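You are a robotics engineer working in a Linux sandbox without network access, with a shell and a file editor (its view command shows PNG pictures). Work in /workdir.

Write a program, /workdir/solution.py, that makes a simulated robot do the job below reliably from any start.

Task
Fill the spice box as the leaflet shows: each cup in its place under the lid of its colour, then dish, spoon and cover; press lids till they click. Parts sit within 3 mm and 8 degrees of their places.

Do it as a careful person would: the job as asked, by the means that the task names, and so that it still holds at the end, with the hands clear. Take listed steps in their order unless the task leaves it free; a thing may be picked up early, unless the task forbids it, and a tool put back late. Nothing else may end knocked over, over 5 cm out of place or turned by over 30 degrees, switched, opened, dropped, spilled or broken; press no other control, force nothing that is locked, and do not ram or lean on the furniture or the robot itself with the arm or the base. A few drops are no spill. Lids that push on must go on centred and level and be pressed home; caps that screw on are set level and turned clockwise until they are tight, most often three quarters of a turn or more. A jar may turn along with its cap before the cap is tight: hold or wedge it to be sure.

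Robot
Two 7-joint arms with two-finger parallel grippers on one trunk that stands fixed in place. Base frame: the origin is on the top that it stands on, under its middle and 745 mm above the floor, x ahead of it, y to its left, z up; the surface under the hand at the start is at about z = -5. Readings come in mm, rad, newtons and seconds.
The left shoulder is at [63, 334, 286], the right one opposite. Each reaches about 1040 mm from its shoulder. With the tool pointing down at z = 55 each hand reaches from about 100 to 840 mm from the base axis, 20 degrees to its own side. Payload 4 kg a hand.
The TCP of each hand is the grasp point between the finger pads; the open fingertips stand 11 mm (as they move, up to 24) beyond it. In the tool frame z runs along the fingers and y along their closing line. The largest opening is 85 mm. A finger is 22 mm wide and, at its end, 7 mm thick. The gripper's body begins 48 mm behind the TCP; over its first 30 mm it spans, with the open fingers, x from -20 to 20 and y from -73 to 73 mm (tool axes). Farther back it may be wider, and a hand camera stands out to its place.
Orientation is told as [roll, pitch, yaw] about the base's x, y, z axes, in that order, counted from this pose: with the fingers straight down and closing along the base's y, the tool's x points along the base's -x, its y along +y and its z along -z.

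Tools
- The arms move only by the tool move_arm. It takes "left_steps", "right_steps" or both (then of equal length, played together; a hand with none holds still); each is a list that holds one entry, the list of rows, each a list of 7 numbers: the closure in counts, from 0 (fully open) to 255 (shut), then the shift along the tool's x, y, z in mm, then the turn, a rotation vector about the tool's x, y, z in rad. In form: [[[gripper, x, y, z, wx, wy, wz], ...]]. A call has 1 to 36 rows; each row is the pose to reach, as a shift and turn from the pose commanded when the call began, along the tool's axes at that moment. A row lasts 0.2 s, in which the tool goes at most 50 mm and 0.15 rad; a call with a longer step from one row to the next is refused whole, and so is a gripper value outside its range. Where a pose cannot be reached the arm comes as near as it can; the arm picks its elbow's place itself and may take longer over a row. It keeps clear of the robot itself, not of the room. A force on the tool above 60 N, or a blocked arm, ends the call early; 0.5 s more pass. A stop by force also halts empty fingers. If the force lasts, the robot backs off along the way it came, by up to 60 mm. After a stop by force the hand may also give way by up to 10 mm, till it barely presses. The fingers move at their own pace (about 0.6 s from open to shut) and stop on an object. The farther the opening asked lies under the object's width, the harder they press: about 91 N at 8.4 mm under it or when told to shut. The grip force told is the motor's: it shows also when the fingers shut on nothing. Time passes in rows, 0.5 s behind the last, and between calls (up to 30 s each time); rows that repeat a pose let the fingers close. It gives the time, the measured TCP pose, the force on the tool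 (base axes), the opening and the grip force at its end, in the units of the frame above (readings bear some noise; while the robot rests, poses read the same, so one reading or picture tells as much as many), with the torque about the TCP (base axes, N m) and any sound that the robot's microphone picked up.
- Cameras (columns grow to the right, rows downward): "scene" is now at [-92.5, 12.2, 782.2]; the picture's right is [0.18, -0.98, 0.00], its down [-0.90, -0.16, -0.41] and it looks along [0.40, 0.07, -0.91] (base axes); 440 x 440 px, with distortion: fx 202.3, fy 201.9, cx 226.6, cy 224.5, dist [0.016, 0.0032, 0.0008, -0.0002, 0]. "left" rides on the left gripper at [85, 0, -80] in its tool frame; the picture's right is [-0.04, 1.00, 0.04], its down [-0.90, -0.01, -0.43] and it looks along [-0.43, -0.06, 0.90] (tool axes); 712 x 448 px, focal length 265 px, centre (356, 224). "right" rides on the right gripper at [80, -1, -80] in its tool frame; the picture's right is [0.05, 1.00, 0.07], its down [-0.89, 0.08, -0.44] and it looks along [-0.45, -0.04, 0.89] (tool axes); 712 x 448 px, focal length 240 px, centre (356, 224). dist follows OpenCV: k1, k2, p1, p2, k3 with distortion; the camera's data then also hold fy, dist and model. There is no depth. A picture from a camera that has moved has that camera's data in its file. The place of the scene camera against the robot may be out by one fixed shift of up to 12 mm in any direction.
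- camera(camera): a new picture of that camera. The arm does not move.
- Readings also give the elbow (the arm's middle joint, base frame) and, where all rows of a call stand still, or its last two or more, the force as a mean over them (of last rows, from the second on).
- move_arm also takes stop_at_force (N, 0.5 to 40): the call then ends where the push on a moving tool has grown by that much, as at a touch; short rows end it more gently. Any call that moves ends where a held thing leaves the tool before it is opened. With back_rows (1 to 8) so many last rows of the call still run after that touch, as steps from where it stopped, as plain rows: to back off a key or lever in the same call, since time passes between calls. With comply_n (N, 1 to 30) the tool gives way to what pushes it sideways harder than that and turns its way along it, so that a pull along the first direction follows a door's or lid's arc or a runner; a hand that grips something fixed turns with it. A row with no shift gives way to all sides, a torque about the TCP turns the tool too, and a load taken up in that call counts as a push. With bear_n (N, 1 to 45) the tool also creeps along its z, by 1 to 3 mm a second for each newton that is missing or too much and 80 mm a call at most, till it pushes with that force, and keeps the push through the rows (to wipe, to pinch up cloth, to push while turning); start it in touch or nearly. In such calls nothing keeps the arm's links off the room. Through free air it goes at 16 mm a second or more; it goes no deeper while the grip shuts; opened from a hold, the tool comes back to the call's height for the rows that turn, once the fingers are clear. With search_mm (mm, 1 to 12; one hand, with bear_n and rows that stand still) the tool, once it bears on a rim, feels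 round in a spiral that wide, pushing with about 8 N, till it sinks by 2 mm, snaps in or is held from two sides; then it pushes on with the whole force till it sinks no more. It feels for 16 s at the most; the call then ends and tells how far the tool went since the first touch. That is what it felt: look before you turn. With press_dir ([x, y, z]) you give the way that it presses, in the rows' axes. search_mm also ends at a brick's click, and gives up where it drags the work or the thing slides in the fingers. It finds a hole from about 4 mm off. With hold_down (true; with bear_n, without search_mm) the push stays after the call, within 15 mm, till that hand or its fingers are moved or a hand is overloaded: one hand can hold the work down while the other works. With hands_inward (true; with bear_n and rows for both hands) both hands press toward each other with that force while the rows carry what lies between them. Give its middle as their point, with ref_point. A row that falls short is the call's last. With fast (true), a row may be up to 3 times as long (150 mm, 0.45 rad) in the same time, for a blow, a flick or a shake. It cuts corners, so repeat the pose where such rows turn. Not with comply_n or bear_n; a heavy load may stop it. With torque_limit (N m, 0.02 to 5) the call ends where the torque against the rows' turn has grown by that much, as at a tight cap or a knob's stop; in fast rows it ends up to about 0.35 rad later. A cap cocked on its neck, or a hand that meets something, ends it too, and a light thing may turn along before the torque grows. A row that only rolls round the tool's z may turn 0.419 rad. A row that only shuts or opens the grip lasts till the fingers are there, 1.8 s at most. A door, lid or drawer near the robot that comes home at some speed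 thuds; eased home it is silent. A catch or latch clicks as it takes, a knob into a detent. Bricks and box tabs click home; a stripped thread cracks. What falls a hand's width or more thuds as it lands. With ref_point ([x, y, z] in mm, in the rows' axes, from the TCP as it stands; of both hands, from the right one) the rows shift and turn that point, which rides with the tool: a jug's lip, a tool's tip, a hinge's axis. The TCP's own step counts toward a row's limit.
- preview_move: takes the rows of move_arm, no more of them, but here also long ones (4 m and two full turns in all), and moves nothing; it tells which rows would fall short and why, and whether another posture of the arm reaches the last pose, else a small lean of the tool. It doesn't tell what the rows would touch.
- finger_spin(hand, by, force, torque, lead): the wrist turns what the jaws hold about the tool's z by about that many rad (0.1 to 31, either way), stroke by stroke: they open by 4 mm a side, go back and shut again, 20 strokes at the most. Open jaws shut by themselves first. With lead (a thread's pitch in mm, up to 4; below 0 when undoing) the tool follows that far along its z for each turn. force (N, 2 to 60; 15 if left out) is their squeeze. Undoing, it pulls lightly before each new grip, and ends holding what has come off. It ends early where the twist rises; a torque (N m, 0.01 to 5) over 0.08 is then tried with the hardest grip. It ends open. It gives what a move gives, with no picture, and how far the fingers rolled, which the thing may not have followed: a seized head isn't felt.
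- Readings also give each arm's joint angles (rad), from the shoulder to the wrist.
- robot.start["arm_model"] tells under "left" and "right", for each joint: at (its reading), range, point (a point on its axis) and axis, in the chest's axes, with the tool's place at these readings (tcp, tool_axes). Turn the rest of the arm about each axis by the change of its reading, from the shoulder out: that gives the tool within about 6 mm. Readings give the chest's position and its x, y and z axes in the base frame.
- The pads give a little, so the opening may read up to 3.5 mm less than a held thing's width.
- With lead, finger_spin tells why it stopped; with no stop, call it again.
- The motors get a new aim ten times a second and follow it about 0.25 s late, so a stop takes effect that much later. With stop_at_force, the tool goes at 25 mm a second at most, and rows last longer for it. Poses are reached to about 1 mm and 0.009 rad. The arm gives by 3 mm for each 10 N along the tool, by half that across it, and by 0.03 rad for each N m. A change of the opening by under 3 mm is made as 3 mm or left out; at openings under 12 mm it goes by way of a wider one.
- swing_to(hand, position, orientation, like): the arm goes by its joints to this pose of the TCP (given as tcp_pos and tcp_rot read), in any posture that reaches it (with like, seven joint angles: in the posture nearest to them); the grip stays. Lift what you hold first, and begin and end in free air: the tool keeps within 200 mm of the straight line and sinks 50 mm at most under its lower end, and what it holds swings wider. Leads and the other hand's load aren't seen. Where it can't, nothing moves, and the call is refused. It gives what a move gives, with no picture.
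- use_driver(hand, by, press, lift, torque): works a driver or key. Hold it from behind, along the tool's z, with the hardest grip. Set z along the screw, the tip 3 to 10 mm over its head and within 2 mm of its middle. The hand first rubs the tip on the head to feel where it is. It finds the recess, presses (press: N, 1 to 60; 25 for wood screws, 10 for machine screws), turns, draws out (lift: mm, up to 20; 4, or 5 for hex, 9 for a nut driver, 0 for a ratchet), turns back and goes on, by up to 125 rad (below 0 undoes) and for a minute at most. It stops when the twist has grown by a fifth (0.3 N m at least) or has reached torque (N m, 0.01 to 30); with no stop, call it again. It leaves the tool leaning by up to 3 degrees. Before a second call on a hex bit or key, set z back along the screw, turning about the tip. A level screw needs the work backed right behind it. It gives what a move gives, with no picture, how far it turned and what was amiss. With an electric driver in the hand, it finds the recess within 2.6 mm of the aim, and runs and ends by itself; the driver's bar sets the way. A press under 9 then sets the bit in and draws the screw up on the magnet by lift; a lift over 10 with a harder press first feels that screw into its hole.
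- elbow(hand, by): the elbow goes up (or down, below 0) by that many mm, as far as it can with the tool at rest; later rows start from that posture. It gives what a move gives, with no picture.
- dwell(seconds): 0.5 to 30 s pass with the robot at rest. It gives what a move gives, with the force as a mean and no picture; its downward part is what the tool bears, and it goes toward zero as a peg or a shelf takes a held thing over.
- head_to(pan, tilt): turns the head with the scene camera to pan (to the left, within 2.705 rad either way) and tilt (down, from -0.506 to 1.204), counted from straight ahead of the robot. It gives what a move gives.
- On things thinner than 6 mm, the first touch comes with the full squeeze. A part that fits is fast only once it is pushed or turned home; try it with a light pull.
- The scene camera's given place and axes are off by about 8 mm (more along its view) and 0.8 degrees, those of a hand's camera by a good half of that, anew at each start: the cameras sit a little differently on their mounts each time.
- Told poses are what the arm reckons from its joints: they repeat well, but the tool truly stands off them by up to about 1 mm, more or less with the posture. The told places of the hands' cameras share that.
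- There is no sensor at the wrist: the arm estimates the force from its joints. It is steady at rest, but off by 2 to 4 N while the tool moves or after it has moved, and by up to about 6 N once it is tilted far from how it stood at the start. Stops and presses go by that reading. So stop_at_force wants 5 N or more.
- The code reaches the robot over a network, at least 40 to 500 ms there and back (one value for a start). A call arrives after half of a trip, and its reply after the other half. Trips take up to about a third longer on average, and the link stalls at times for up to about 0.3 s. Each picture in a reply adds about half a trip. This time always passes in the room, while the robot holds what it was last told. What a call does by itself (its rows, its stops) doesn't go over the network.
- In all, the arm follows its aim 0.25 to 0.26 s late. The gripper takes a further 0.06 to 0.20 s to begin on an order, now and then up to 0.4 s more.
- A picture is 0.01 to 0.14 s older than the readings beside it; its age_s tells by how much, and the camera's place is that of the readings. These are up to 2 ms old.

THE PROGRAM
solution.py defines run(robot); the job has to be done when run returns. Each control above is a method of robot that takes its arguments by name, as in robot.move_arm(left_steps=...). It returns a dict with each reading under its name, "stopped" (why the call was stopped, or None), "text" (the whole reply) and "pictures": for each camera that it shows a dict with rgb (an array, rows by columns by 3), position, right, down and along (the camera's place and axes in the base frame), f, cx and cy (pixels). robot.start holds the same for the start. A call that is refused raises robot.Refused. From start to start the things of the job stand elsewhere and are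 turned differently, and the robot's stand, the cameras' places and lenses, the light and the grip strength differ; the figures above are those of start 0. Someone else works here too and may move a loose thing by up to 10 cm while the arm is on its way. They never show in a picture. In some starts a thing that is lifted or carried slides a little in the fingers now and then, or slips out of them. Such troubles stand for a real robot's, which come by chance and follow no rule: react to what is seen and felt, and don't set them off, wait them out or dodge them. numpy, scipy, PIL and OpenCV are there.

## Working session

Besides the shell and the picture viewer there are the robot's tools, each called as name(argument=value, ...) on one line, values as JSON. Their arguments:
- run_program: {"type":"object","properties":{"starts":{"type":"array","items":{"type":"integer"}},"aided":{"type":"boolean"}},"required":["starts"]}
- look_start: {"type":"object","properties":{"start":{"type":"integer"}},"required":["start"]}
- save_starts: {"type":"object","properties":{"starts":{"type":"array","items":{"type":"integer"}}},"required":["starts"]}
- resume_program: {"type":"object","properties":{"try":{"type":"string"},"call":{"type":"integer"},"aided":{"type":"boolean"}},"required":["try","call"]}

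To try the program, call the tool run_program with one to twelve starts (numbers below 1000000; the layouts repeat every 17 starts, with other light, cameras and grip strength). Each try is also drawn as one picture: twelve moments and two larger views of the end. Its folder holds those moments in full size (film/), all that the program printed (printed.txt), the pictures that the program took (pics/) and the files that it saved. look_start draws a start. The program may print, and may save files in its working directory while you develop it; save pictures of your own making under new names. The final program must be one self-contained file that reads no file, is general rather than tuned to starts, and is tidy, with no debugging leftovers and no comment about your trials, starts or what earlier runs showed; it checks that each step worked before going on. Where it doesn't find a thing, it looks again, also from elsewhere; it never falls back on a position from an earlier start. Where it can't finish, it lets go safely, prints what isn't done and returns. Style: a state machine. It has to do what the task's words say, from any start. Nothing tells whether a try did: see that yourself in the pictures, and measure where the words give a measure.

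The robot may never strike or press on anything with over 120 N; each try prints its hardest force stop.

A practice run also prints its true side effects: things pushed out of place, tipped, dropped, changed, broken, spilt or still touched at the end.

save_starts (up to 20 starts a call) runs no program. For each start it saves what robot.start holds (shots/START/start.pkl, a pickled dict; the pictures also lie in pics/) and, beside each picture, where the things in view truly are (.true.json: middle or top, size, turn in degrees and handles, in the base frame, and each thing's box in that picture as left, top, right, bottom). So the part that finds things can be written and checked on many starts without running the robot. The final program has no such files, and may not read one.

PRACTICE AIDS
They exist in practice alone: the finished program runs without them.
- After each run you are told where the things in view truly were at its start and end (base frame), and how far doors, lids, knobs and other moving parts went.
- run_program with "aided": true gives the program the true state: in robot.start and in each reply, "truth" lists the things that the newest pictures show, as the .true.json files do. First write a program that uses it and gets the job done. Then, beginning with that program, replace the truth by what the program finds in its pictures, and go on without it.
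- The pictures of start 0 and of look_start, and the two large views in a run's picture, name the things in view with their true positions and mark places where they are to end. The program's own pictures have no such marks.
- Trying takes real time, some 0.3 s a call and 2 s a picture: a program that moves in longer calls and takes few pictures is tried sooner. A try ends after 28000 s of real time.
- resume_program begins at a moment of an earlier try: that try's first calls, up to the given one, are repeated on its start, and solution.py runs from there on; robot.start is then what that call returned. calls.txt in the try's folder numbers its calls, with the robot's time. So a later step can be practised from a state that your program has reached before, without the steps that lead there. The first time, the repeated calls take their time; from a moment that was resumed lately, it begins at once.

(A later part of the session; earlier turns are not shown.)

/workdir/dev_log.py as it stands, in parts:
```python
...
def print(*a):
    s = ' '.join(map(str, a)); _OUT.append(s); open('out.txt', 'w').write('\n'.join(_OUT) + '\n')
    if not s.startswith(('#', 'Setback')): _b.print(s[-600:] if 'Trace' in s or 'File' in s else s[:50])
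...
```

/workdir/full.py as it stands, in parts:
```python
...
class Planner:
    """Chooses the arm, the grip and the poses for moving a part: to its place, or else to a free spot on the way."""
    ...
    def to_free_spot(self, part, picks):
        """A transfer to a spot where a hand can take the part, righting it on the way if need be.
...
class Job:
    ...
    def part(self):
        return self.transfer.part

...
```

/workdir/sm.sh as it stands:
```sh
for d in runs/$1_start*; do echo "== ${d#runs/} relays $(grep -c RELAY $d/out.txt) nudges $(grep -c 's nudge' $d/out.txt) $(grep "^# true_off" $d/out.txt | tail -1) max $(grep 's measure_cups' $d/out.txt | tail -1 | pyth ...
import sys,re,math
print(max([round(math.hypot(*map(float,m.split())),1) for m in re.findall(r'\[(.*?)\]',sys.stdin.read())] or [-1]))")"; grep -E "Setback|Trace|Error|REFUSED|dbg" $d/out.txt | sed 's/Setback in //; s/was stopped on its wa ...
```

```bash
cd /workdir && cat src/g_arm.py
```

```text
# ---------------------------------------------------------------- the robot

class Setback(Exception):
    """A step did not work; the job can go on from a fresh look."""


def paced(pose_at, step):
    """Poses along a way (pose_at takes 0 to 1), one a row, with a gentle start and end."""
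    probes = [pose_at(t) for t in np.linspace(0, 1, 9)]
    count = max(1, int(np.ceil(8 * max(
        max(np.linalg.norm(b[:3, 3] - a[:3, 3]) / step, angle_between(a, b) / ROW_TURN)
        for a, b in zip(probes, probes[1:])))))
    return [pose_at(t) for t in np.append((np.arange(count) + 0.5) / count, 1.0)]


def straight(a, b, step=ROW_STEP):
    rotvec = turn_of(a[:3, :3].T @ b[:3, :3])
    return paced(lambda t: pose(a[:3, 3] + t * (b[:3, 3] - a[:3, 3]), a[:3, :3] @ turn(t * rotvec)), step)


def through(corners, step=ROW_STEP):
    return [tool for a, b in zip(corners, corners[1:]) for tool in straight(a, b, step)]


class Arm:
    """One arm: where it can go, what it reads, and its plain moves."""

    def __init__(self, rig, side):
        self.rig, self.side = rig, side
        model = rig.readings["arm_model"][side]
        joints = np.array(model["point"] + [model["tcp"]]) + rig.readings["chest position"]
        self.shoulder = np.append(joints[0, :2], joints[1, 2])
        self.upper, self.fore, self.hand = np.linalg.norm(np.diff(joints[1::2], axis=0), axis=1)
        self.base = [Rod(self.shoulder * [1, 1, 0], self.shoulder, 50), Rod(self.shoulder - UP * 20, self.shoulder, 68)]
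        self.senses = np.sign([model["axis"][0][2], -np.dot(model["axis"][6], self.pose[:3, 2])])
        self.aim = self.pose
        self.opening = FULL_OPENING
        self.mount = Estimate(np.zeros(6), [4, 4, 8, 0.006, 0.006, 0.006])
        self.told_camera = inverse(self.pose) @ View(rig.readings["pictures"][side], self.mount).told
        self.home = self.pose
        self.load = np.zeros((0, 4))

    def read(self, name):
        return self.rig.readings[f"{self.side}_{name}"]

    @property
    def pose(self):
        return pose(self.read("tcp_pos"), Rotation.from_euler("xyz", self.read("tcp_rot")).as_matrix() @ TOOL_AT_ZERO)

    @property
    def camera(self):
        """The camera's pose in the tool's frame."""
        return self.told_camera @ pose(self.mount.values[:3], turn(self.mount.values[3:]))

    @property
    def winding(self):
        """How far the last joint has rolled the hand, counted like the roll of to_polar."""
        return self.read("joint angles")[6] * self.senses[1]

    @property
    def twist(self):
        """How far the first and the third joint have crept round against each other."""
        return abs(self.read("joint angles")[2])

    def folded(self, azimuth):
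        """A pose in which the upper arm stands about upright."""
        return self.from_polar([azimuth, 290, HOME_HEIGHT, 0, 0, 0])

    def wrist(self, tool):
        return tool[:3, 3] - self.hand * tool[:3, 2]

    def elbow(self, tool):
        span = self.wrist(tool) - self.shoulder
        length, way = np.linalg.norm(span), unit(span)
        along = (self.upper ** 2 - self.fore ** 2 + length ** 2) / (2 * length)
        return self.shoulder + along * way + np.sqrt(max(self.upper ** 2 - along ** 2, 0)) * unit(UP - way * way[2])

    def slack(self, tool):
        """How far a pose lies inside the arm's reach, in about mm."""
        wrist = self.wrist(tool)
        length = np.linalg.norm(wrist - self.shoulder)
        fore, outward = unit(wrist - self.elbow(tool)), heading(bearing(wrist - self.shoulder))
        bend = np.arccos(np.clip(fore @ tool[:3, 2], -1, 1))
        droop = (outward * fore[2] - UP * (fore @ outward)) @ tool[:3, 2]
        return min(length - 256, self.upper + self.fore - 10 - length, flat_distance(wrist, self.shoulder) - 170,
                   200 * (1.93 - bend), 200 * (droop - 0.1))

    def ease(self, tool):
        """The slack, with that of the first and the last joint; below 0 the pose is not to be used."""
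        azimuth, *_, roll = self.to_polar(tool)
        return min(self.slack(tool), 200 * (2.7 - abs(roll)), 200 * (2.8 - abs(azimuth)))

    def to_polar(self, tool):
        """A pose as the arm sees it: the wrist's bearing and distance, the height, two leans and the roll."""
        span = self.wrist(tool) - self.shoulder
        local = turn(-UP * bearing(span)) @ tool[:3, :3]
        lean = turn_between(-UP, local[:, 2])
        return np.array([bearing(span), np.hypot(*span[:2]), tool[2, 3], *turn_of(lean)[:2],
                         bearing(lean.T @ local[:, 0])])

    def from_polar(self, polar):
        azimuth, radius, height, lean_x, lean_y, roll = polar
        axes = turn(UP * azimuth) @ turn([lean_x, lean_y, 0]) @ pointing_down(roll)
        place = self.shoulder + radius * heading(azimuth) + self.hand * axes[:, 2]
        return pose([place[0], place[1], height], axes)

    def links(self, tool, elbow):
        wrist = self.wrist(tool)
        return [Rod(self.shoulder, elbow, 66), Rod(elbow, wrist, 54), Rod(wrist, apply(tool, [0, 0, -140]), 48)]

    def rods(self, tool=None):
        """The whole arm as rods: as it stands, or as it would at a pose."""
        tool, elbow = (self.pose, self.read("elbow")) if tool is None else (tool, self.elbow(tool))
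        hand = [((0, 42, -90), (0, 42, 0), 32), ((0, -42, -90), (0, -42, 0), 32), ((62, 0, -150), (75, 0, -105), 45)]
        return self.base + self.links(tool, elbow) + [Rod(apply(tool, a), apply(tool, b), r) for a, b, r in hand]

    def hand_beads(self, opening):
        return np.concatenate([beads(*piece) for piece in hand_pieces(opening, self.camera[:3, 3])])

    def rows(self, path):
        """The poses as rows for move_arm, with turns that run on past half a circle."""
        closure = int(round(255 * (1 - np.clip(self.opening / FULL_OPENING, 0, 1))))
        rows, last = [], np.zeros(3)
        for tool in path:
            step = inverse(self.aim) @ tool
            short = turn_of(step[:3, :3])
            last = min((short, short - 2 * np.pi * unit(short)), key=lambda rotvec: np.linalg.norm(rotvec - last))
            rows.append([closure, *step[:3, 3].tolist(), *last.tolist()])
        return rows

    def can_follow(self, path):
        """Whether the robot itself finds the way within its reach."""
        picked = [path[i] for i in np.unique(np.linspace(0, len(path) - 1, MOST_ROWS).round().astype(int))]
        try:
            reply = self.rig.robot.preview_move(**{f"{self.side}_steps": [self.rows(picked)]})
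        except self.rig.robot.Refused:
            return False
        return not any("fall short" in key for key in reply)

    def follow(self, path, **options):
        """Moves through the poses, one a row, and tells whether the hand got to the end."""
        while path:
            rows = list(itertools.takewhile(lambda row: np.linalg.norm(row[4:]) < 2.0, self.rows(path[:MOST_ROWS])))
            reply = self.rig.call("move_arm", **{f"{self.side}_steps": [rows]}, **options)
            self.aim, path = path[len(rows) - 1], path[len(rows):]
            if reply["stopped"] or any("out of reach" in key for key in reply):
                self.trim()
                return False
        return True

    def go(self, goal, step=ROW_STEP, **options):
        return self.follow(straight(self.aim, goal, step), **options)

    def trim(self):
        """Takes the measured pose for the commanded one, so that the next move makes up the difference."""
        measured = self.pose
        self.aim = measured if angle_between(measured, self.aim) > 0.015 else pose(measured[:3, 3], self.aim[:3, :3])

    def set_opening(self, opening):
        self.opening = opening
        self.follow([self.aim] * 2)
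        return self.read("width")

    def straighten(self):
        """In a folded pose: raises the elbow and takes the twist out of the joints, while the hand stays."""
        if np.linalg.norm(self.read("elbow") - self.elbow(self.pose)) > 30:
            self.rig.call("elbow", hand=self.side, by=100.0)
        if self.twist > 0.5:
            like = [float(self.to_polar(self.aim)[0] * self.senses[0]), 0.0, 0.0, 1.8, 0.0, 1.3, 0.0]
            angles = Rotation.from_matrix(self.aim[:3, :3] @ TOOL_AT_ZERO).as_euler("xyz").tolist()
            with contextlib.suppress(self.rig.robot.Refused):
                self.rig.call("swing_to", hand=self.side, position=self.aim[:3, 3].tolist(), orientation=angles,
                              like=like)
            self.trim()

    def look(self, picture=None):
        view = View(picture or self.rig.picture(self.side), self.mount, self.pose)
        for points, _ in hand_pieces(self.read("width"), self.camera[:3, 3])[:-3]:
            view.hide_solid(apply(view.tool, points))
        view.hide_rods(TRUNK + self.rods()[:3] + self.rig.other(self).rods())
        return view


class Rig:
    """The robot with its newest readings."""

    def __init__(self, robot):
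        self.robot, self.readings = robot, robot.start
        self.arms = [Arm(self, side) for side in HANDS]
        self.head_mount = Estimate(np.zeros(6), [10, 10, 15, 0.015, 0.015, 0.015])
        self.sounds = ""

    def call(self, control, **arguments):
        self.readings = getattr(self.robot, control)(**arguments)
        self.sounds += str(self.readings.get("heard") or "")
        return self.readings

    def heard_click(self):
        return "snap" in self.sounds or "click" in self.sounds

    def other(self, arm):
        return self.arms[1 - self.arms.index(arm)]

    def picture(self, camera):
        return self.robot.camera(camera=camera)["pictures"][camera]

    def look(self, picture=None):
        view = View(picture or self.picture("scene"), self.head_mount)
        view.hide_rods(TRUNK[:-1] + self.arms[0].rods() + self.arms[1].rods())
        return view
```

```bash
cd /workdir && cat dev_log.py; awk 'length>120' full.py
cat > dev_steep.py <<'E'


_plan0 = Planner.plan
_done = set()
def _steep(self, part):
    if part.name not in _done and part.name in ("red cup", "blue cup", "red lid", "white lid", "black lid", "dish", "spoon", "cover") and not part.is_toppled:
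        _done.add(part.name)
        for least in (0.85, 0.65):
            picks = {k: v for k, v in self.picks(part, False).items() if np.arccos(-k[1].tool[2, 2]) > least}
            t = self.to_free_spot(part, picks)
            if t:
                print("dbg steep", part.name, round(float(np.arccos(-t.pick[2, 2])), 2))
                return t
    return _plan0(self, part)
Planner.plan = _steep
E
cat full.py dev_log.py dev_steep.py > solution.py
```

```text
import pickle as _pk, time as _time, traceback as _tb
class _Logged:
    def __init__(s, robot):
        s._r = robot; s.start = robot.start; s.Refused = robot.Refused; s.log = [('start', {}, s._slim(robot.start))]; s.truth = {}; s._t(robot.start)
    def _slim(s, r):
        r = dict(r)
        if r.get('pictures'): r['pictures'] = {c: {**p, 'rgb': cv2.imencode('.png', p['rgb'])[1]} for c, p in r['pictures'].items()}
        return r
    def _t(s, r):
        for t in r.get('truth') or []: s.truth[t['name']] = t
    def __getattr__(s, n):
        f = getattr(s._r, n)
        def g(**kw):
            try: r = f(**kw)
            except s.Refused as e:
                s.log.append((n, kw, {'refused': str(e)})); print('REFUSED', n, str(e)[:200]); raise
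            s.log.append((n, kw, s._slim(r))); s._t(r); return r
        return g
_run = run
def run(robot):
    global ROBOT
    ROBOT = r = _Logged(robot)
    try: _run(r)
    except Exception: print(_tb.format_exc()[-1500:])
    finally: _pk.dump(r.log, open('log.pkl', 'wb')); _pk.dump(_SN, open('snap.pkl', 'wb'))
np.set_printoptions(suppress=True, precision=1, linewidth=200)
def _true(part):
    for n, t in ROBOT.truth.items():
        w = n.split()
        if (w[0] + ' ' + w[-1] if w[-1] in ('cup', 'lid') else w[-1]) == part.name: return t
def _err(part):
    t = _true(part)
    return t and ((part.place([29.5, 0, 1.2]) if type(part) is Spoon else part.place([0, 0, (part.TOP - part.FOOT) / 2])) - t['centre'], round(np.degrees(tilt_of(part.frame))), t['tilt'])
def _fmt(e): return '' if not e else f'err{e[0]} tilt {e[1]}/{e[2]}'
def _wrap(name):
    f = getattr(Job, name)
    def g(self):
        n0 = len(ROBOT.log) - 1
        _snap(self, name, n0)
        try: return f(self)
        finally:
            try:
                t = self.transfer; x = ''
                if name == 'choose' and t: x = f'{t.part.name} {t.arm.side} risk {t.grip.risk:.1f} w {t.grip.width:.1f} drop {t.drop} cost {t.cost:.1f} {"" if t.fitting else "RELAY"}'
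                if name in ('approach', 'inspect'): x = _fmt(_err(t.part)) + f' sup {support(t.part, t.part.views[:1]):.2f}'
                if name == 'inspect': x += f' off {t.part.centre - self.bench.place_of(t.part)[:3, 3]}'
                if name == 'grasp': x = f'width {t.arm.read("width")} f {t.arm.read("finger_force")}'
                if name == 'sight' and self.hold: x = f'hold {self.hold.values * [1, 1, 57, 57]} q {_Q[0]:.2f} held {_fmt(_err(t.part.at(t.arm.pose @ self.hold.frame)))} tin {_fmt(_err(self.bench.tin))}'
                if name in ('measure_cups', 'nudge'): x = ' '.join(p.colour[:3] + str(self.bench.cup_error(p)[:2]) for p in self.bench.cup_tops())
                if name in ('set_down', 'press'): x = f'dz {t.arm.pose[:3, 3] - self.seat[:3, 3]} F {t.arm.read("ft_force")} {self.rig.sounds}'
                if name in ('survey', 'search'): x = f's {self.bench.tin.scale:.3f} n {len(self.bench.parts)}'
                if name not in ('carry', 'release', 'line_up'): print(f'#{n0} {self.rig.readings["time_s"]:.0f}s {name} {x}')
            except Exception as e: print('dbg', name, repr(e))
    g.__name__ = name; setattr(Job, name, g)
for _n in 'survey search search_widely rethink lay_down search_box sight measure_cups nudge choose approach grasp carry line_up set_down press release inspect recover'.split(): _wrap(_n)
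import builtins as _b
_OUT = []
def print(*a):
    s = ' '.join(map(str, a)); _OUT.append(s); open('out.txt', 'w').write('\n'.join(_OUT) + '\n')
    if not s.startswith(('#', 'Setback')): _b.print(s[-600:] if 'Trace' in s or 'File' in s else s[:50])
_Q = [0]; _fh = fit_hold
def fit_hold(h, v):
    _Q[0] = _fh(h, v); return _Q[0]
_SN = []
def _snap(j, name, n):
    b, A, t = j.bench, j.rig.arms, j.transfer
    if b and b.leaflet: _SN.append(copy.deepcopy(dict(n=n, name=name, board=b.board.values, leaflet=b.leaflet.values, size=b.size.values, whites=[b.whites[a.mount] for a in A], bearings=b.bearings,
        parts={k: (type(p).__name__, p.colour, p.frame) for k, p in b.parts.items()}, last=b.last_seen, fitted=b.fitted, arms=[(a.mount.values, a.home, a.aim, a.opening, a.load) for a in A], failed=j.planner.failed,
        transfer=t and (type(t.part).__name__, t.part.colour, t.part.frame, A.index(t.arm), t.grip.__dict__, *t[3:]), hold=j.hold and j.hold.values)))
_mc = Job.measure_cups
def _mc2(self):
    r = _mc(self); b = self.bench; t0 = _true(b.tin)
    if t0: print('# true_off', ' '.join(str(round(float(np.linalg.norm((np.array(_true(p)['centre']) - t0['centre'] - b.slot(p.colour) + b.tin.centre)[:2])), 1)) for p in b.cup_tops() if _true(p)))
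    return r
_mc2.__name__ = 'measure_cups'; Job.measure_cups = _mc2
```

run_program(starts=[40900,40100,40500])

```text
start 40900: the program ran to its end; ended at 1088 s after 551 calls; force stops 0; side effects: none; picture: runs/034_start40900/film.png
truly, at the start (base frame, mm): spice tin middle [397.0, -206.0, 44.0], turned -80.0 degrees; yellow turmeric cup middle [127.0, 9.0, 17.0], turned 71.0 degrees; red chilli cup middle [338.0, 229.0, 22.0], turned 104.0 degrees; green coriander cup middle [103.0, -92.0, 17.0], turned 173.0 degrees; white ginger cup middle [239.0, -114.0, 25.0], turned 81.0 degrees; blue mustard cup middle [234.0, -19.0, 25.0], turned 68.0 degrees; orange cumin cup middle [291.0, 113.0, 25.0], turned -101.0 degrees; black pepper cup middle [491.0, 202.0, 23.0], turned -32.0 degrees; inner dish middle [393.0, -4.0, 16.0], turned -67.0 degrees; brass spice spoon middle [239.0, -209.0, 12.0], turned 93.0 degrees; yellow cup lid middle [239.0, -291.0, 18.0], turned 160.0 degrees; red cup lid middle [478.0, -583.0, 18.0], turned 108.0 degrees; green cup lid middle [330.0, -569.0, 18.0], turned 59.0 degrees; blue cup lid middle [264.0, -370.0, 18.0], turned -11.0 degrees; orange cup lid middle [403.0, -558.0, 18.0], turned 158.0 degrees; black cup lid middle [187.0, -410.0, 14.0], turned -18.0 degrees
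truly, at the end (base frame, mm): spice tin middle [397.0, -205.0, 44.0], turned -79.0 degrees; inner dish middle [398.0, -205.0, 75.0], turned -79.0 degrees; brass spice spoon middle [373.0, -223.0, 75.0], turned -146.0 degrees; spice tin cover middle [397.0, -205.0, 89.0], turned -121.0 degrees; yellow towel middle [68.0, -895.0, 20.0], its own corners [[98.0, -1002.0, 0.0], [144.0, -944.0, 14.0], [6.0, -773.0, 0.0], [103.0, -967.0, 42.0]], 18% lying open
dbg steep red cup 0.66
dbg steep blue cup 0.79
dbg steep red lid 0.9
dbg steep white lid 0.9
dbg steep black lid 0.81
dbg steep dish 0.9
dbg steep spoon 0.74
dbg steep cover 0.91
The spice box is filled and closed.

start 40100: the program ran to its end; ended at 993 s after 546 calls; force stops 0; side effects: none; picture: runs/034_start40100/film.png
truly, at the start (base frame, mm): spice tin middle [366.0, -289.0, 40.0], turned -91.0 degrees; yellow turmeric cup middle [88.0, -96.0, 14.0], turned -74.0 degrees; red chilli cup middle [214.0, -38.0, 21.0], turned -107.0 degrees; green coriander cup middle [135.0, 53.0, 18.0], turned -40.0 degrees; white ginger cup middle [344.0, 44.0, 21.0], turned 176.0 degrees; blue mustard cup middle [206.0, -217.0, 21.0], turned -35.0 degrees; orange cumin cup middle [278.0, 101.0, 21.0], turned -84.0 degrees; black pepper cup middle [410.0, 71.0, 21.0], turned 44.0 degrees; inner dish middle [349.0, -95.0, 12.0], turned 49.0 degrees; brass spice spoon middle [206.0, -295.0, 9.0], turned 155.0 degrees; yellow cup lid middle [441.0, -679.0, 14.0], turned 166.0 degrees; red cup lid middle [314.0, -669.0, 14.0], turned -159.0 degrees; green cup lid middle [208.0, -496.0, 14.0], turned 44.0 degrees; white cup lid middle [215.0, -369.0, 14.0], turned 82.0 degrees; blue cup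 lid middle [218.0, -611.0, 14.0], turned 140.0 degrees; orange cup lid middle [368.0, -701.0, 14.0], turned 138.0 degrees
truly, at the end (base frame, mm): spice tin middle [366.0, -288.0, 40.0], turned -91.0 degrees; inner dish middle [366.0, -288.0, 69.0], turned 22.0 degrees; brass spice spoon middle [341.0, -305.0, 70.0], turned -146.0 degrees; spice tin cover middle [366.0, -288.0, 83.0], turned 42.0 degrees
dbg steep red cup 0.79
dbg steep blue cup 0.8
dbg steep red lid 0.89
dbg steep white lid 0.93
dbg steep black lid 0.88
dbg steep dish 0.9
dbg steep spoon 0.75
dbg steep cover 0.9
The spice box is filled and closed.

start 40500: the program ran to its end; ended at 746 s after 385 calls; force stops 0; side effects: none; picture: runs/034_start40500/film.png
truly, at the start (base frame, mm): spice tin middle [366.0, -162.0, 38.0], turned -89.0 degrees; yellow turmeric cup middle [247.0, -35.0, 21.0], turned -106.0 degrees; red chilli cup middle [409.0, 259.0, 21.0], turned -8.0 degrees; green coriander cup middle [53.0, 127.0, 13.0], turned -176.0 degrees; white ginger cup middle [520.0, 203.0, 18.0], turned -156.0 degrees; blue mustard cup middle [241.0, 282.0, 21.0], turned -29.0 degrees; orange cumin cup middle [95.0, 39.0, 13.0], turned 95.0 degrees; black pepper cup middle [480.0, 280.0, 21.0], turned 151.0 degrees; inner dish middle [391.0, 44.0, 13.0], turned 152.0 degrees; brass spice spoon middle [242.0, -102.0, 10.0], turned 140.0 degrees; yellow cup lid middle [264.0, -480.0, 14.0], turned 34.0 degrees; red cup lid middle [420.0, -572.0, 12.0], turned -20.0 degrees; green cup lid middle [105.0, -235.0, 7.0], turned 20.0 degrees; blue cup lid middle [236.0, -191.0, 14.0], turned 179.0 degrees; orange cup lid middle [337.0, -534.0, 14.0], turned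 170.0 degrees; spice tin cover middle [343.0, -344.0, 19.0], turned -86.0 degrees
truly, at the end (base frame, mm): spice tin middle [361.0, -170.0, 38.0], turned -92.0 degrees; yellow turmeric cup middle [361.0, -169.0, 25.0], turned -138.0 degrees; red chilli cup middle [382.0, -216.0, 25.0], turned 53.0 degrees; green coriander cup middle [410.0, -171.0, 25.0], turned 94.0 degrees; white ginger cup middle [388.0, -127.0, 25.0], turned 79.0 degrees; blue mustard cup middle [336.0, -126.0, 25.0], turned -82.0 degrees; orange cumin cup middle [312.0, -175.0, 25.0], turned 4.0 degrees; black pepper cup middle [289.0, -54.0, 21.0], turned 49.0 degrees; inner dish middle [391.0, 44.0, 13.0], turned 152.0 degrees; brass spice spoon middle [242.0, -102.0, 10.0], turned 140.0 degrees; yellow cup lid middle [264.0, -480.0, 14.0], turned 34.0 degrees; red cup lid middle [420.0, -572.0, 12.0], turned -20.0 degrees; green cup lid middle [105.0, -235.0, 7.0], turned 20.0 degrees; white cup lid middle [107.0, -420.0, 7.0], turned 92.0 degrees; blue cup lid middle [236.0, -191.0, 14.0], turned 179.0 degrees; orange cup lid middle [337.0, -534.0, 14.0], turned 170.0 degrees
dbg steep red cup 0.81
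dbg steep blue cup 0.8
Not fitted: black cup, yellow lid, red lid, green
```

```bash
cd /workdir && sh sm.sh 034 20; grep -n "black cup" runs/034_start40500/out.txt | head -3; tail -70 runs/034_start40500/out.txt | cut -c1-170
```

```text
== 034_start40100 relays 9 nudges 3  max 1.2
      1 dbg steep red cup 0.79
      1 dbg steep blue cup 0.8
      1 dbg steep red lid 0.89
      1 dbg steep white lid 0.93
      1 dbg steep black lid 0.88
      1 dbg steep dish 0.9
      1 dbg steep spoon 0.75
      1 dbg steep cover 0.9
== 034_start40500 relays 3 nudges 4  max -1
      1 dbg steep red cup 0.81
      1 dbg steep blue cup 0.8
      1 nudge: the fingers shut to 8.1 mm on the blue cup
     12 set_down: the black cup met something over its place
== 034_start40900 relays 8 nudges 3  max 1.1
      1 dbg steep red cup 0.66
      1 dbg steep blue cup 0.79
      1 dbg steep red lid 0.9
      1 dbg steep white lid 0.9
      1 dbg steep black lid 0.81
      1 dbg steep dish 0.9
      1 dbg steep spoon 0.74
      1 dbg steep cover 0.91
65:#225 435s choose black cup left risk 0.0 w 48.0 drop 14 cost 6.8 
70:Setback in set_down: the black cup met something over its place
75:Setback in set_down: the black cup met something over its place
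#251 483s rethink 
#253 485s sight hold [ 0.4 -0.2  0.   0. ] q 0.66 held  tin 
#255 491s set_down dz [ 1.  -0.9 35.4] F [0.6, 0.0, 2.2] 
Setback in set_down: the black cup met something over its place
#257 494s recover 
#259 494s rethink 
#261 501s sight hold [-1.   0.5  0.   0. ] q 0.75 held  tin 
#263 509s set_down dz [ 0.1 -0.3  3.6] F [1.0, -0.3, 1.4] 
#266 512s choose black cup left risk 0.0 w 48.0 drop 14 cost 9.2 
#266 526s approach  sup 0.78
#269 533s grasp width 48.1 f 92.4
#275 537s sight hold [ 1.3 -1.2  0.   0. ] q 0.76 held  tin 
#277 544s set_down dz [ 0.6  0.  32.6] F [1.0, 1.2, 1.2] 
Setback in set_down: the black cup met something over its place
#279 546s recover 
#281 546s rethink 
#283 548s sight hold [ 0.2 -0.4  0.   0. ] q 0.79 held  tin 
#285 555s set_down dz [ 0.3 -0.9 33.1] F [-0.6, 0.1, 1.2] 
Setback in set_down: the black cup met something over its place
#287 557s recover 
#289 557s rethink 
#292 565s sight hold [ 0.9 -0.5  0.   0. ] q 0.73 held  tin 
#294 571s set_down dz [ 0.3 -0.1 33.7] F [-0.1, 0.0, 0.6] 
Setback in set_down: the black cup met something over its place
#296 574s recover 
#298 574s rethink 
#300 580s sight hold [-0.3  0.1  0.   0. ] q 0.68 held  tin 
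#302 588s set_down dz [ 0.4 -0.   2.4] F [0.3, 0.3, 1.5] 
#305 591s choose black cup left risk 0.0 w 48.0 drop 14 cost 15.2 
#305 603s approach  sup 0.78
#308 610s grasp width 47.6 f 91.9
#315 616s sight hold [ 0.8 -1.3  0.   0. ] q 0.77 held  tin 
#317 622s set_down dz [ 0.2 -0.9 32.6] F [-0.1, 0.9, 2.6] 
Setback in set_down: the black cup met something over its place
#319 625s recover 
#321 625s rethink 
#324 633s sight hold [ 0.7 -0.5  0.   0. ] q 0.75 held  tin 
#326 639s set_down dz [ 0.6 -0.6 33.5] F [-0.1, 0.2, 1.6] 
Setback in set_down: the black cup met something over its place
#328 642s recover 
#330 642s rethink 
#332 644s sight hold [ 0.2 -0.   0.   0. ] q 0.73 held  tin 
#334 650s set_down dz [ 0.2 -0.3 33.3] F [0.1, 0.3, 1.8] 
Setback in set_down: the black cup met something over its place
#336 653s recover 
#338 653s rethink 
#340 660s sight hold [-0.4  0.3  0.   0. ] q 0.79 held  tin 
#342 667s set_down dz [0.2 0.3 1.9] F [0.1, 0.5, 2.0] 
#345 671s choose black cup left risk 7.0 w 5.4 drop 8 cost 18.1 
#345 682s approach  sup 0.80
#348 689s grasp width 5.3 f 92.5
#354 692s sight hold [-0.8 -0.8  0.   0. ] q 0.72 held  tin 
#356 698s set_down dz [ 0.1 -0.5 32.7] F [0.6, -0.6, 2.0] 
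Setback in set_down: the black cup met something over its place
#358 701s recover 
#360 701s rethink 
#362 704s sight hold [ 0.7 -0.2  0.   0. ] q 0.70 held  tin 
#364 710s set_down dz [ 0.5 -1.1 32.9] F [1.7, 1.7, 0.8] 
Setback in set_down: the black cup met something over its place
#366 712s recover 
#368 712s rethink 
#370 715s sight hold [-0.6  0.7  0.   0. ] q 0.64 held  tin 
#372 722s set_down dz [ 0.3  0.  31.8] F [1.0, 1.2, 1.1] 
Setback in set_down: the black cup met something over its place
#374 724s recover 
#376 724s rethink 
#378 731s sight hold [-0.2 -0.   0.   0. ] q 0.81 held  tin 
#380 739s set_down dz [0.3 0.2 0.7] F [1.2, 2.1, 0.5] 
#383 742s choose 
Not fitted: black cup, yellow lid, red lid, green lid, white lid, blue lid, orange lid, black lid, dish, spoon, cover.
```

View /workdir/runs/034_start40500/film.png

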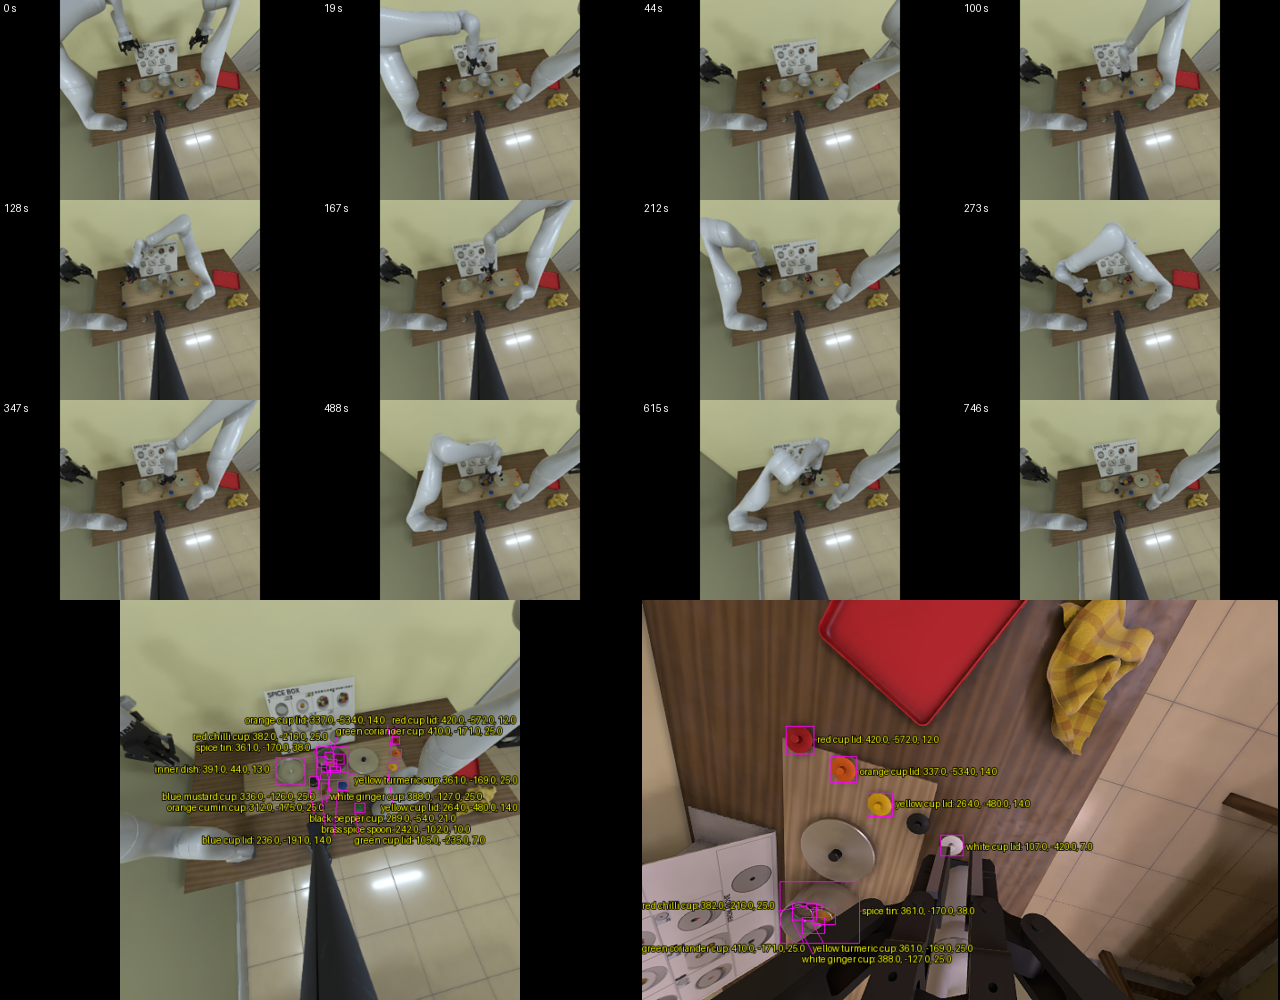

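```bash
cd /workdir && head -72 runs/034_start40500/out.txt | grep -v -E "approach|grasp " | cut -c1-170; cat src/h_bench.py
```

```text
#1 61s survey s 0.959 n 18
#43 61s choose yellow cup right risk 0.0 w 48.0 drop 0 cost 1.9 
#52 97s sight hold [ 0.2 -1.   0.   0. ] q 0.63 held  tin 
#54 105s set_down dz [0.3 0.2 1. ] F [-1.0, -0.3, 2.2] 
#57 108s inspect  sup 0.00 off [0.2 0.4 0. ]
dbg steep red cup 0.81
#58 108s choose red cup right risk 6.4 w 48.0 drop 0 cost 20.3 RELAY
#67 128s sight hold [-0.4 -0.6  0.   0. ] q 0.48 held  tin 
#69 136s set_down dz [-0.2  0.2  1. ] F [-2.8, -0.7, 2.1] 
#72 140s choose red cup right risk 0.0 w 48.0 drop 10 cost 4.4 
#81 157s sight hold [ 0.8 -1.2  0.   0. ] q 0.64 held  tin 
#83 164s set_down dz [-0.1 -0.6 11.2] F [-1.1, 1.1, 1.1] 
#86 167s inspect  sup 0.00 off [ 0.1 -0.5  0. ]
#87 167s choose green cup right risk 0.0 w 48.0 drop 14 cost 6.7 
#96 185s sight hold [ 0.4 -2.4  0.   0. ] q 0.66 held  tin 
#98 191s set_down dz [ 0.   0.2 17.4] F [-1.0, 1.3, 1.0] 
#101 194s inspect  sup 0.00 off [-0.2  0.3  0. ]
#102 194s choose white cup left risk 0.0 w 48.0 drop 14 cost 6.6 
#115 221s sight hold [ 0.8 -0.3  0.   0. ] q 0.39 held  tin 
#117 227s set_down dz [ 0.5 -0.2 15.4] F [-0.1, -0.5, 1.3] 
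#120 230s inspect  sup 0.00 off [ 1.2 -0.1  0. ]
dbg steep blue cup 0.8
#121 230s choose blue cup left risk 6.4 w 48.0 drop 0 cost 21.1 RELAY
#130 248s sight hold [-1.9 -0.7  0.   0. ] q 0.64 held  tin 
#132 256s set_down dz [0.2 0.2 2.4] F [0.1, -1.4, 1.1] 
#135 259s choose blue cup right risk 0.0 w 48.0 drop 14 cost 6.7 
#147 286s sight hold [ 0.5 -1.6  0.   0. ] q 0.64 held  tin 
#149 292s set_down dz [-0.1  0.6 16.6] F [0.7, -0.1, 0.2] 
#152 295s inspect  sup 0.00 off [0.2 1.5 0. ]
#153 295s choose orange cup right risk 3.2 w 48.0 drop 0 cost 15.7 RELAY
#162 317s sight hold [-0.8 -0.4  0.   0. ] q 0.73 held  tin 
#164 325s set_down dz [0.2 0.3 0.9] F [-0.4, 0.5, 1.2] 
#167 328s choose orange cup right risk 0.0 w 48.0 drop 14 cost 6.3 
#176 347s sight hold [ 0.6 -0.9  0.   0. ] q 0.75 held  tin 
#178 353s set_down dz [ 0.2 -0.4 15.5] F [-1.6, 0.9, 2.5] 
#181 356s inspect  sup 0.00 off [ 0.  -0.1  0. ]
#182 356s choose blue cup right risk 7.0 w 5.4 drop 0 cost 10.2 
#182 370s nudge yel[0.4 0.3] red[ 0.  -0.8] gre[ 0.4 -0.1] whi[ 1.2 -0.3] blu[1.1 2.3] ora[-0.2 -0.4]
Setback in nudge: the fingers shut to 8.1 mm on the blue cup
#188 374s recover 
#191 374s choose blue cup right risk 7.0 w 5.4 drop 0 cost 10.6 
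#191 390s nudge yel[-2.2 -2.2] red[ 0.  -0.8] gre[ 0.4 -0.1] whi[ 5. -5.] blu[2.6 2.1] ora[-2.9  1. ]
#201 390s choose yellow cup left risk 7.0 w 5.4 drop 0 cost 8.3 
#201 413s nudge yel[-0.3  0.8] red[ 0.  -0.8] gre[-1.2 -5. ] whi[ 6.  -2.7] blu[3.2 4.4] ora[-2.2  3.1]
#213 413s choose orange cup right risk 7.0 w 5.4 drop 0 cost 8.7 
#213 435s nudge yel[0.2 0.7] red[ 0.  -0.8] gre[-1.  -5.3] whi[ 6.4 -3. ] blu[3.6 4.1] ora[0.3 0.2]
#225 435s choose black cup left risk 0.0 w 48.0 drop 14 cost 6.8 
#236 458s sight hold [-0.3  0.3  0.   0. ] q 0.74 held  tin 
#238 464s set_down dz [ 0.8  0.  33.8] F [1.3, 1.4, 1.5] 
Setback in set_down: the black cup met something over its place
#240 466s recover 
#242 466s rethink 


# ---------------------------------------------------------------- what is known

class Bench:
    """What is known of the room, of the set's parts, and of where the leaflet wants them."""

    def __init__(self, board):
        self.board, self.leaflet = board, None
        self.size = Estimate([1.0], [0.05])
        self.whites = {}
        self.palette = {surface: np.divide(tones, 100) for surface, tones in TONES.items()}
        self.bearings = {}
        self.parts = {}
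        self.last_seen = {}
        self.fitted, self.mirages = [], []
        self.lenience = 0.25
        self.box_lost = False

    @property
    def tin(self):
        return self.parts["tin"]

    @property
    def box_top(self):
        """The part by which the box is seen from above."""
        return self.parts[next((name for name in ("cover", "dish") if name in self.fitted), "tin")]

    @property
    def ceiling(self):
        """The height above which hands and loads travel."""
        return max([self.board.values[2] + 70] + [part.centre[2] + part.TOP for part in self.parts.values()]) + 15

    def solids(self, skip=(), bounded=True):
        frame, far = self.board.frame, 3000
        bounds = [Box(frame, (WORK_ZONE[0], -far, -far), (far, far, far)),
                  Box(frame, (-far, WORK_ZONE[1], -far), (far, far, far)),
                  Box(frame, (-far, -far, -far), (far, -WORK_ZONE[2], far))]
        if self.leaflet is None:
            return bounds + [Box(frame, (-far, -far, -far), (far, far, 90)),
                             Box(frame @ pose((165, 0, 0), turn([0, -0.96, 0])), (0, -280, -300), (335, 320, 0))]
        sheet, board = np.array(LEAFLET_SIZE) / 2 + 4, self.board.values[4:] / 2
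        room = [Box(frame, (-far, -far, -far), (far, far, -BOARD_THICK)), Box(frame, (*-board, -far), (*board, 0)),
                Box(self.leaflet.frame, (*-sheet, -300), (*sheet, 4))]
        parts = [solid for name, part in self.parts.items() if name not in skip for solid in part.solids()]
        return bounds * bounded + room + parts

    def steps(self):
        """The names of the parts to be fitted, step by step; within a step their order is free."""
        ring = sorted((c for c in COLOURS if self.bearings.get(c) is not None), key=self.bearings.get)
        middle = [c for c in COLOURS if c not in ring]
        return [[f"{c} cup" for c in middle], [f"{c} cup" for c in ring], [f"{c} lid" for c in middle + ring],
                ["dish"], ["spoon"], ["cover"]]

    def undone(self):
        steps = [[name for name in step if name not in self.fitted] for step in self.steps()]
        return [step for step in steps if step]

    def missing(self):
        return [name for step in self.undone() for name in step if name not in self.parts]

    def slot(self, colour):
        """Where the middle of the rim of that colour's cup belongs."""
        angle = self.bearings[colour]
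        return self.tin.place((0 if angle is None else Tin.RING * heading(angle)) + UP * (Cup.FOOT - Tin.FLOOR))

    def place_of(self, part):
        """The pose in which a part belongs."""
        if isinstance(part, Cup):
            return pose(self.slot(part.colour))
        below, rise = {Lid: (f"{part.colour} cup", Lid.DISC), Dish: ("tin", Dish.FLANGE),
                       Spoon: ("dish", Spoon.FOOT - Dish.FLOOR), Cover: ("dish", Cover.DISC)}[type(part)]
        return pose(self.parts[below].centre + UP * rise * part.scale, turn(UP * self.bearings.get(part.name, 0.0)))

    def aim_for(self, part):
        """Its place; for a cup, moved a little to where the wall and the other cups leave it most room."""
        place = self.place_of(part)
        if not isinstance(part, Cup):
            return place
        shifts = level_grid(pose(), *[np.linspace(-1.2, 1.2, 13)] * 2).reshape(-1, 3)
        others = [self.parts[f"{c} cup"].centre if f"{c} cup" in self.fitted else self.slot(c)
                  for c in COLOURS if c != part.colour]
        spans = np.linalg.norm((place[:3, 3] + shifts[:, None] - [self.tin.centre, *others])[..., :2], axis=2)
        room = np.minimum((Tin.INNER - Cup.RADIUS) * part.scale - spans[:, 0],
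                          spans[:, 1:].min(axis=1) - 2 * Cup.RADIUS * part.scale)
        return shifted(place, shifts[np.argmax(room - 0.3 * np.linalg.norm(shifts, axis=1))])

    def in_place(self, part, limit=PLACE_LIMIT):
        place = self.place_of(part)
        askew = tilt_of(part.frame) if part.ROUND else angle_between(part.frame, place)
        return np.linalg.norm(part.centre - place[:3, 3]) < limit and askew < TURN_LIMIT

    def note(self, view):
        """Tells a view which parts stand in it."""
        view.screens = {name: part.solids()[0] for name, part in self.parts.items()}
        return view

    def forget(self, name):
        self.last_seen[name] = self.parts.pop(name).centre

    def doubt(self, name):
        """Gives up a sighting. That of a toppled part may have been false, so the like of it counts less from now."""
        if self.parts[name].is_toppled:
            self.mirages.append(self.parts.pop(name))
        else:
            self.forget(name)

    def tones(self, part, patch, view):
        """The colours that a view shows on a patch of a part, as shares of the paper's white."""
        return view.colours(part.place(patch[:, :3]), part) / self.whites[view.mount]

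    def looks(self, part):
        """The colour that a part's views show on each kind of its surfaces."""
        seen = {}
        for view in part.views:
            for surface, patch in part.patches(part.local(view.eye)).items():
                seen.setdefault(surface, []).extend(self.tones(part, patch, view))
        return {surface: np.median(tones, axis=0) for surface, tones in seen.items() if len(tones) > 15}

    def colour_gaps(self, part):
        """How far the part's looks lie from each colour that its kind comes in."""
        gaps = [tone_gaps(tone, self.palette[surface]) for surface, tone in self.looks(part).items()]
        return np.mean(gaps, axis=0) if gaps else np.full(len(part.COLOURS), 0.3 * (part.COLOURS == COLOURS))

    def learn_colours(self):
        """Moves the palette half way to how the known parts look; later sightings are judged more strictly."""
        for part in self.parts.values():
            for surface, tone in self.looks(part).items():
                known = self.palette[surface][COLOURS.index(part.colour)]
                known += (tone - known) / 2
        self.lenience = 0.0

    def credit(self, part, quality):
        """What a sighting is worth: nothing unless it is clear, rests on something, and isn't that of a known part."""
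        solids = self.solids(bounded=False) + TRUNK
        core = beads(part.place(circle(0.6 * part.RADIUS, -part.FOOT / 2, 8)[:, :3]), 0)
        gap = clearance(part.beads(), solids) + 1
        rivals = [known for known in self.parts.values() if abs(known.RADIUS - part.RADIUS) < 5
                  and np.linalg.norm(known.centre - part.centre) < part.RADIUS / 2]
        second = sorted(support(part, [view]) for view in part.views)[-2:][0]
        real = (min(quality, 1.3 * second) >= part.LEAST_SUPPORT and clearance(core, solids) > -3 and gap < 10
                and all(type(known) is not type(part) and support(known, part.views) < quality for known in rivals))
        unsteady = np.clip(abs(tilt_of(part.frame) - part.nearest_rest) - 0.3, 0, 0.3)
        doubts = sum(flat_distance(part.middle, old.middle) < 40 and part.frame[:3, 2] @ old.frame[:3, 2] > 0.8
                     for old in self.mirages)
        return real * (quality - 0.02 * max(abs(gap) - 3, 0) - 0.5 * unsteady - 0.15 * doubts)

    def standing(self, kind, views, plan, count):
        """Sightings of parts of a kind that stand on a level grid of points, by their edges."""
        solids, plan = self.solids(bounded=False) + TRUNK, plan + UP * kind.FOOT * self.tin.scale
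        hints = [kind(self.size, point, yaw)
                 for _, point, yaw in sightings(kind(self.size), plan_grains(views, plan), plan, 60)
                 if clearance(beads([point - UP * (kind.FOOT - 7)], 0), solids) > -1]
        return [locate(hint, shown) for hint in hints[:count] if (shown := best_views(hint, views))]

    def spots(self, colour, views, plan):
        """Where something of a colour seems to lie on a level grid of points, other than the known things."""
        solids = self.solids(bounded=False) + TRUNK
        points = colour_spots(colour, self.palette["lid"], views, self.whites, plan[::2, ::2] + UP * 20)
        return [point for point in points if clearance(beads([point], 0), solids) > 0][:3 + min(len(self.mirages), 4)]

    def fallen(self, kind, colour, views, plan):
        """Sightings of a part of a kind, however it lies on a level grid of points, by its colour."""
        hints = [kind(self.size, point) for point in (self.spots(colour, views, plan) if kind.FALLS else ())]
        return [seen for hint in hints if (shown := best_views(hint, views, 3, 0.4))
                for seen in locate_fallen(hint, shown)]

    def sifted(self, seen):
        """The best of the sightings at each place, after its credit."""
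        found, credited = [], [(self.credit(part, quality), part) for quality, part in seen]
        for credit, part in sorted(credited, key=lambda pair: -pair[0]):
            if credit > 0 and all(flat_distance(part.middle, other.middle) > 30 for _, other in found):
                found.append((credit, part))
        return found

    def name_them(self, found, wanted):
        """Takes on those of the found parts that look like the wanted colours (indices) of their kind."""
        gaps = np.array([self.colour_gaps(part) for _, part in found])
        credits = [[credit + self.lenience - 0.15] for credit, _ in found]
        worth = (credits - 3 * gaps + 2 * gaps.min(axis=1, keepdims=True))[:, wanted]
        for row, column in zip(*linear_sum_assignment(np.maximum(worth, 0), maximize=True)):
            if worth[row, column] > 0:
                part = found[row][1]
                part.colour = part.COLOURS[wanted[column]]
                self.parts[part.name] = part
                self.settle(part)

    def plan_of(self, xs, ys, level=-BOARD_THICK / 2):
        """A level grid over a region of the board's frame."""
        return level_grid(self.board.frame, np.arange(*xs, 2), np.arange(*ys, 2), level)

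    def take_stock(self, views, plan, after_fall=False):
        """Looks for the missing parts on a level grid of points."""
        for kind, spare in ((Cover, 3), (Dish, 3), (Spoon, 4), (Cup, 3), (Lid, 3), (Cup, 14), (Lid, 14)):
            wanted = [i for i, c in enumerate(kind.COLOURS) if kind(self.size, colour=c).name not in self.parts]
            seen = self.standing(kind, [self.note(view) for view in views], plan, spare + len(wanted)) if wanted else []
            for colour in wanted if after_fall and spare < 10 else ():
                seen += self.fallen(kind, colour, views, plan)
            if found := self.sifted(seen):
                self.name_them(found, wanted)

    def mouth_likeness(self, cup, view):
        """How much more the end that is taken for a cup's mouth looks like steel and spice than like its paint."""
        own, likeness = COLOURS.index(cup.colour), 0.0
        for surface, patch in cup.mouth(cup.local(view.eye)):
            tones = self.tones(cup, patch, view)
            if len(tones) > 5:
                gaps = {kind: tone_gaps(tones, known) for kind, known in self.palette.items()}
                paints = np.minimum(gaps["lid"], gaps["wall"])
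                bare = paints[:, COLOURS.index("white")] if surface == "steel" else gaps[surface][:, own]
                likeness += np.mean(paints[:, own] - bare)
        return likeness

    def confirm(self, part, view):
        """Refits a loose part with a new view; tells whether that shows it about where it was thought to be."""
        quality, trial = locate(part, [view], 6.0)
        gaps, leeway = self.colour_gaps(trial), 0.3 if part.is_toppled else 0.15
        if quality < part.LEAST_SUPPORT or gaps[part.COLOURS.index(part.colour)] > gaps.min() + leeway:
            return False
        sight, shift = unit(trial.centre - view.eye), trial.centre - part.centre
        moved = np.linalg.norm(np.cross(shift, sight)) > (5 if part.is_toppled else 3)
        part.views = [view] + ([] if moved else best_views(part, part.views, 3))
        part.frame = shifted(trial.frame, -sight * (sight @ shift) * part.is_toppled)
        fit([(part, seen) for seen in part.views], (3, 2, 1.4, 1))
        self.settle(part)
        if isinstance(part, Cup):
            reverse = part.end_over_end()
            if self.mouth_likeness(reverse, view) > self.mouth_likeness(part, view) + 0.1:
                part.frame = reverse.frame
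        return True

    def settle(self, part):
        """Refits a part as resting on the board or the top, unless an edge or another part may tip it."""
        tilt, axes = part.nearest_rest, part.frame[:3, :3]
        axes = turn_between(axes[:, 2], heading(bearing(axes[:, 2])) * np.sin(tilt) + UP * np.cos(tilt)) @ axes
        surface = self.board.values[2] - BOARD_THICK * (self.board.inset(part.beads()[:, :3].mean(axis=0)) < 12)
        rise = part.resting(UP * surface, axes).centre[2] - part.centre[2]
        sight = part.centre - np.mean([view.eye for view in part.views], axis=0)
        rested = part.at(pose(part.centre + sight * rise / sight[2], axes))
        rested.spread[2:5] = 0.1, 0, 0
        quality, _ = best_fit([rested], part.views, (4, 3, 2, 1.4, 1))
        if (clearance(rested.beads(), self.solids([part.name], bounded=False)) > -3
                and quality > 0.6 * support(part, part.views, 0.1)):
            part.frame = rested.frame

    def move_box(self, shift, angle=0.0):
        """Shifts the box with all that is fitted, and turns that round the tin's axis."""
        motion = pose(self.tin.centre + shift, turn(UP * angle)) @ pose(-self.tin.centre)
        for name in ["tin"] + self.fitted:
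            self.parts[name].frame = motion @ self.parts[name].frame
        self.turn_places(angle)

    def turn_places(self, angle):
        self.bearings = {name: None if way is None else way + angle for name, way in self.bearings.items()}

    def cup_tops(self):
        """What is seen of each cup in the open tin: its lid if it has one, else itself."""
        tops = {self.parts[name].colour: self.parts[name] for name in self.fitted}
        return [] if None in tops else list(tops.values())

    def cup_error(self, top):
        return (top.centre - self.slot(top.colour)) * [1, 1, 0]

    def follow_ring(self):
        """Turns the places round the tin's axis to where the ring of cups stands."""
        turns = [wrap(bearing(top.centre - self.tin.centre) - self.bearings[top.colour])
                 for top in self.cup_tops() if self.bearings[top.colour] is not None]
        self.turn_places(np.mean(turns or 0))

    def confirm_box(self, view):
        """Refits the box, and the open cups in it, with a new view; tells whether that shows it where it was."""
        top = self.box_top.at(self.box_top.frame)
        top.spread = np.array([5, 5, 0.1, 0, 0, 0])
        fit([(top, view)], (4, 3, 2, 1.4, 1, 1))
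        self.box_lost = support(top, [view], 0.07) < 0.25
        if not self.box_lost:
            self.move_box(top.centre - self.box_top.centre)
            for cup in self.cup_tops():
                if isinstance(cup, Cup):
                    refit_level(cup, [view])
        return not self.box_lost

    def find_box(self, views):
        """Looks for the box round where it was, and how the cups in it are turned; tells whether it is found."""
        top, span = self.box_top, np.arange(-260, 260, 2)
        plan = level_grid(pose(top.centre), span, span)
        for view in views:
            view.screens = {}
        hints = [top.at(pose(point)) for _, point, _ in sightings(top, plan_grains(views, plan), plan, 2)]
        for hint in hints:
            hint.spread[2:5] = 0.1, 0, 0
        quality, found = best_fit(hints, views, (8, 6, 4, 3, 2, 1)) if hints else (0.0, top)
        self.box_lost = quality < top.LEAST_SUPPORT or abs(found.centre[2] - top.centre[2]) > 12
        if self.box_lost:
            return False
        self.move_box(found.centre - top.centre)
        views = [self.note(view) for view in views]
        self.move_box(0.0, max(np.radians(np.arange(-180, 180, 3)), key=lambda angle: self.ring_likeness(angle, views)))
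        for cup_top in self.cup_tops():
            refit_level(cup_top, views)
        self.follow_ring()
        return True

    def ring_likeness(self, angle, views):
        """How well the cups' edges and colours are met if the tin has turned by this angle."""
        motion, total = pose(self.tin.centre, turn(UP * angle)) @ pose(-self.tin.centre), -0.05 * abs(angle)
        for top in self.cup_tops():
            turned = top.at(motion @ top.frame)
            turned.views = views
            total += np.mean([agreement(turned, view, np.zeros((1, 3))) for view in views])
            total -= self.colour_gaps(turned)[COLOURS.index(top.colour)]
        return total
```

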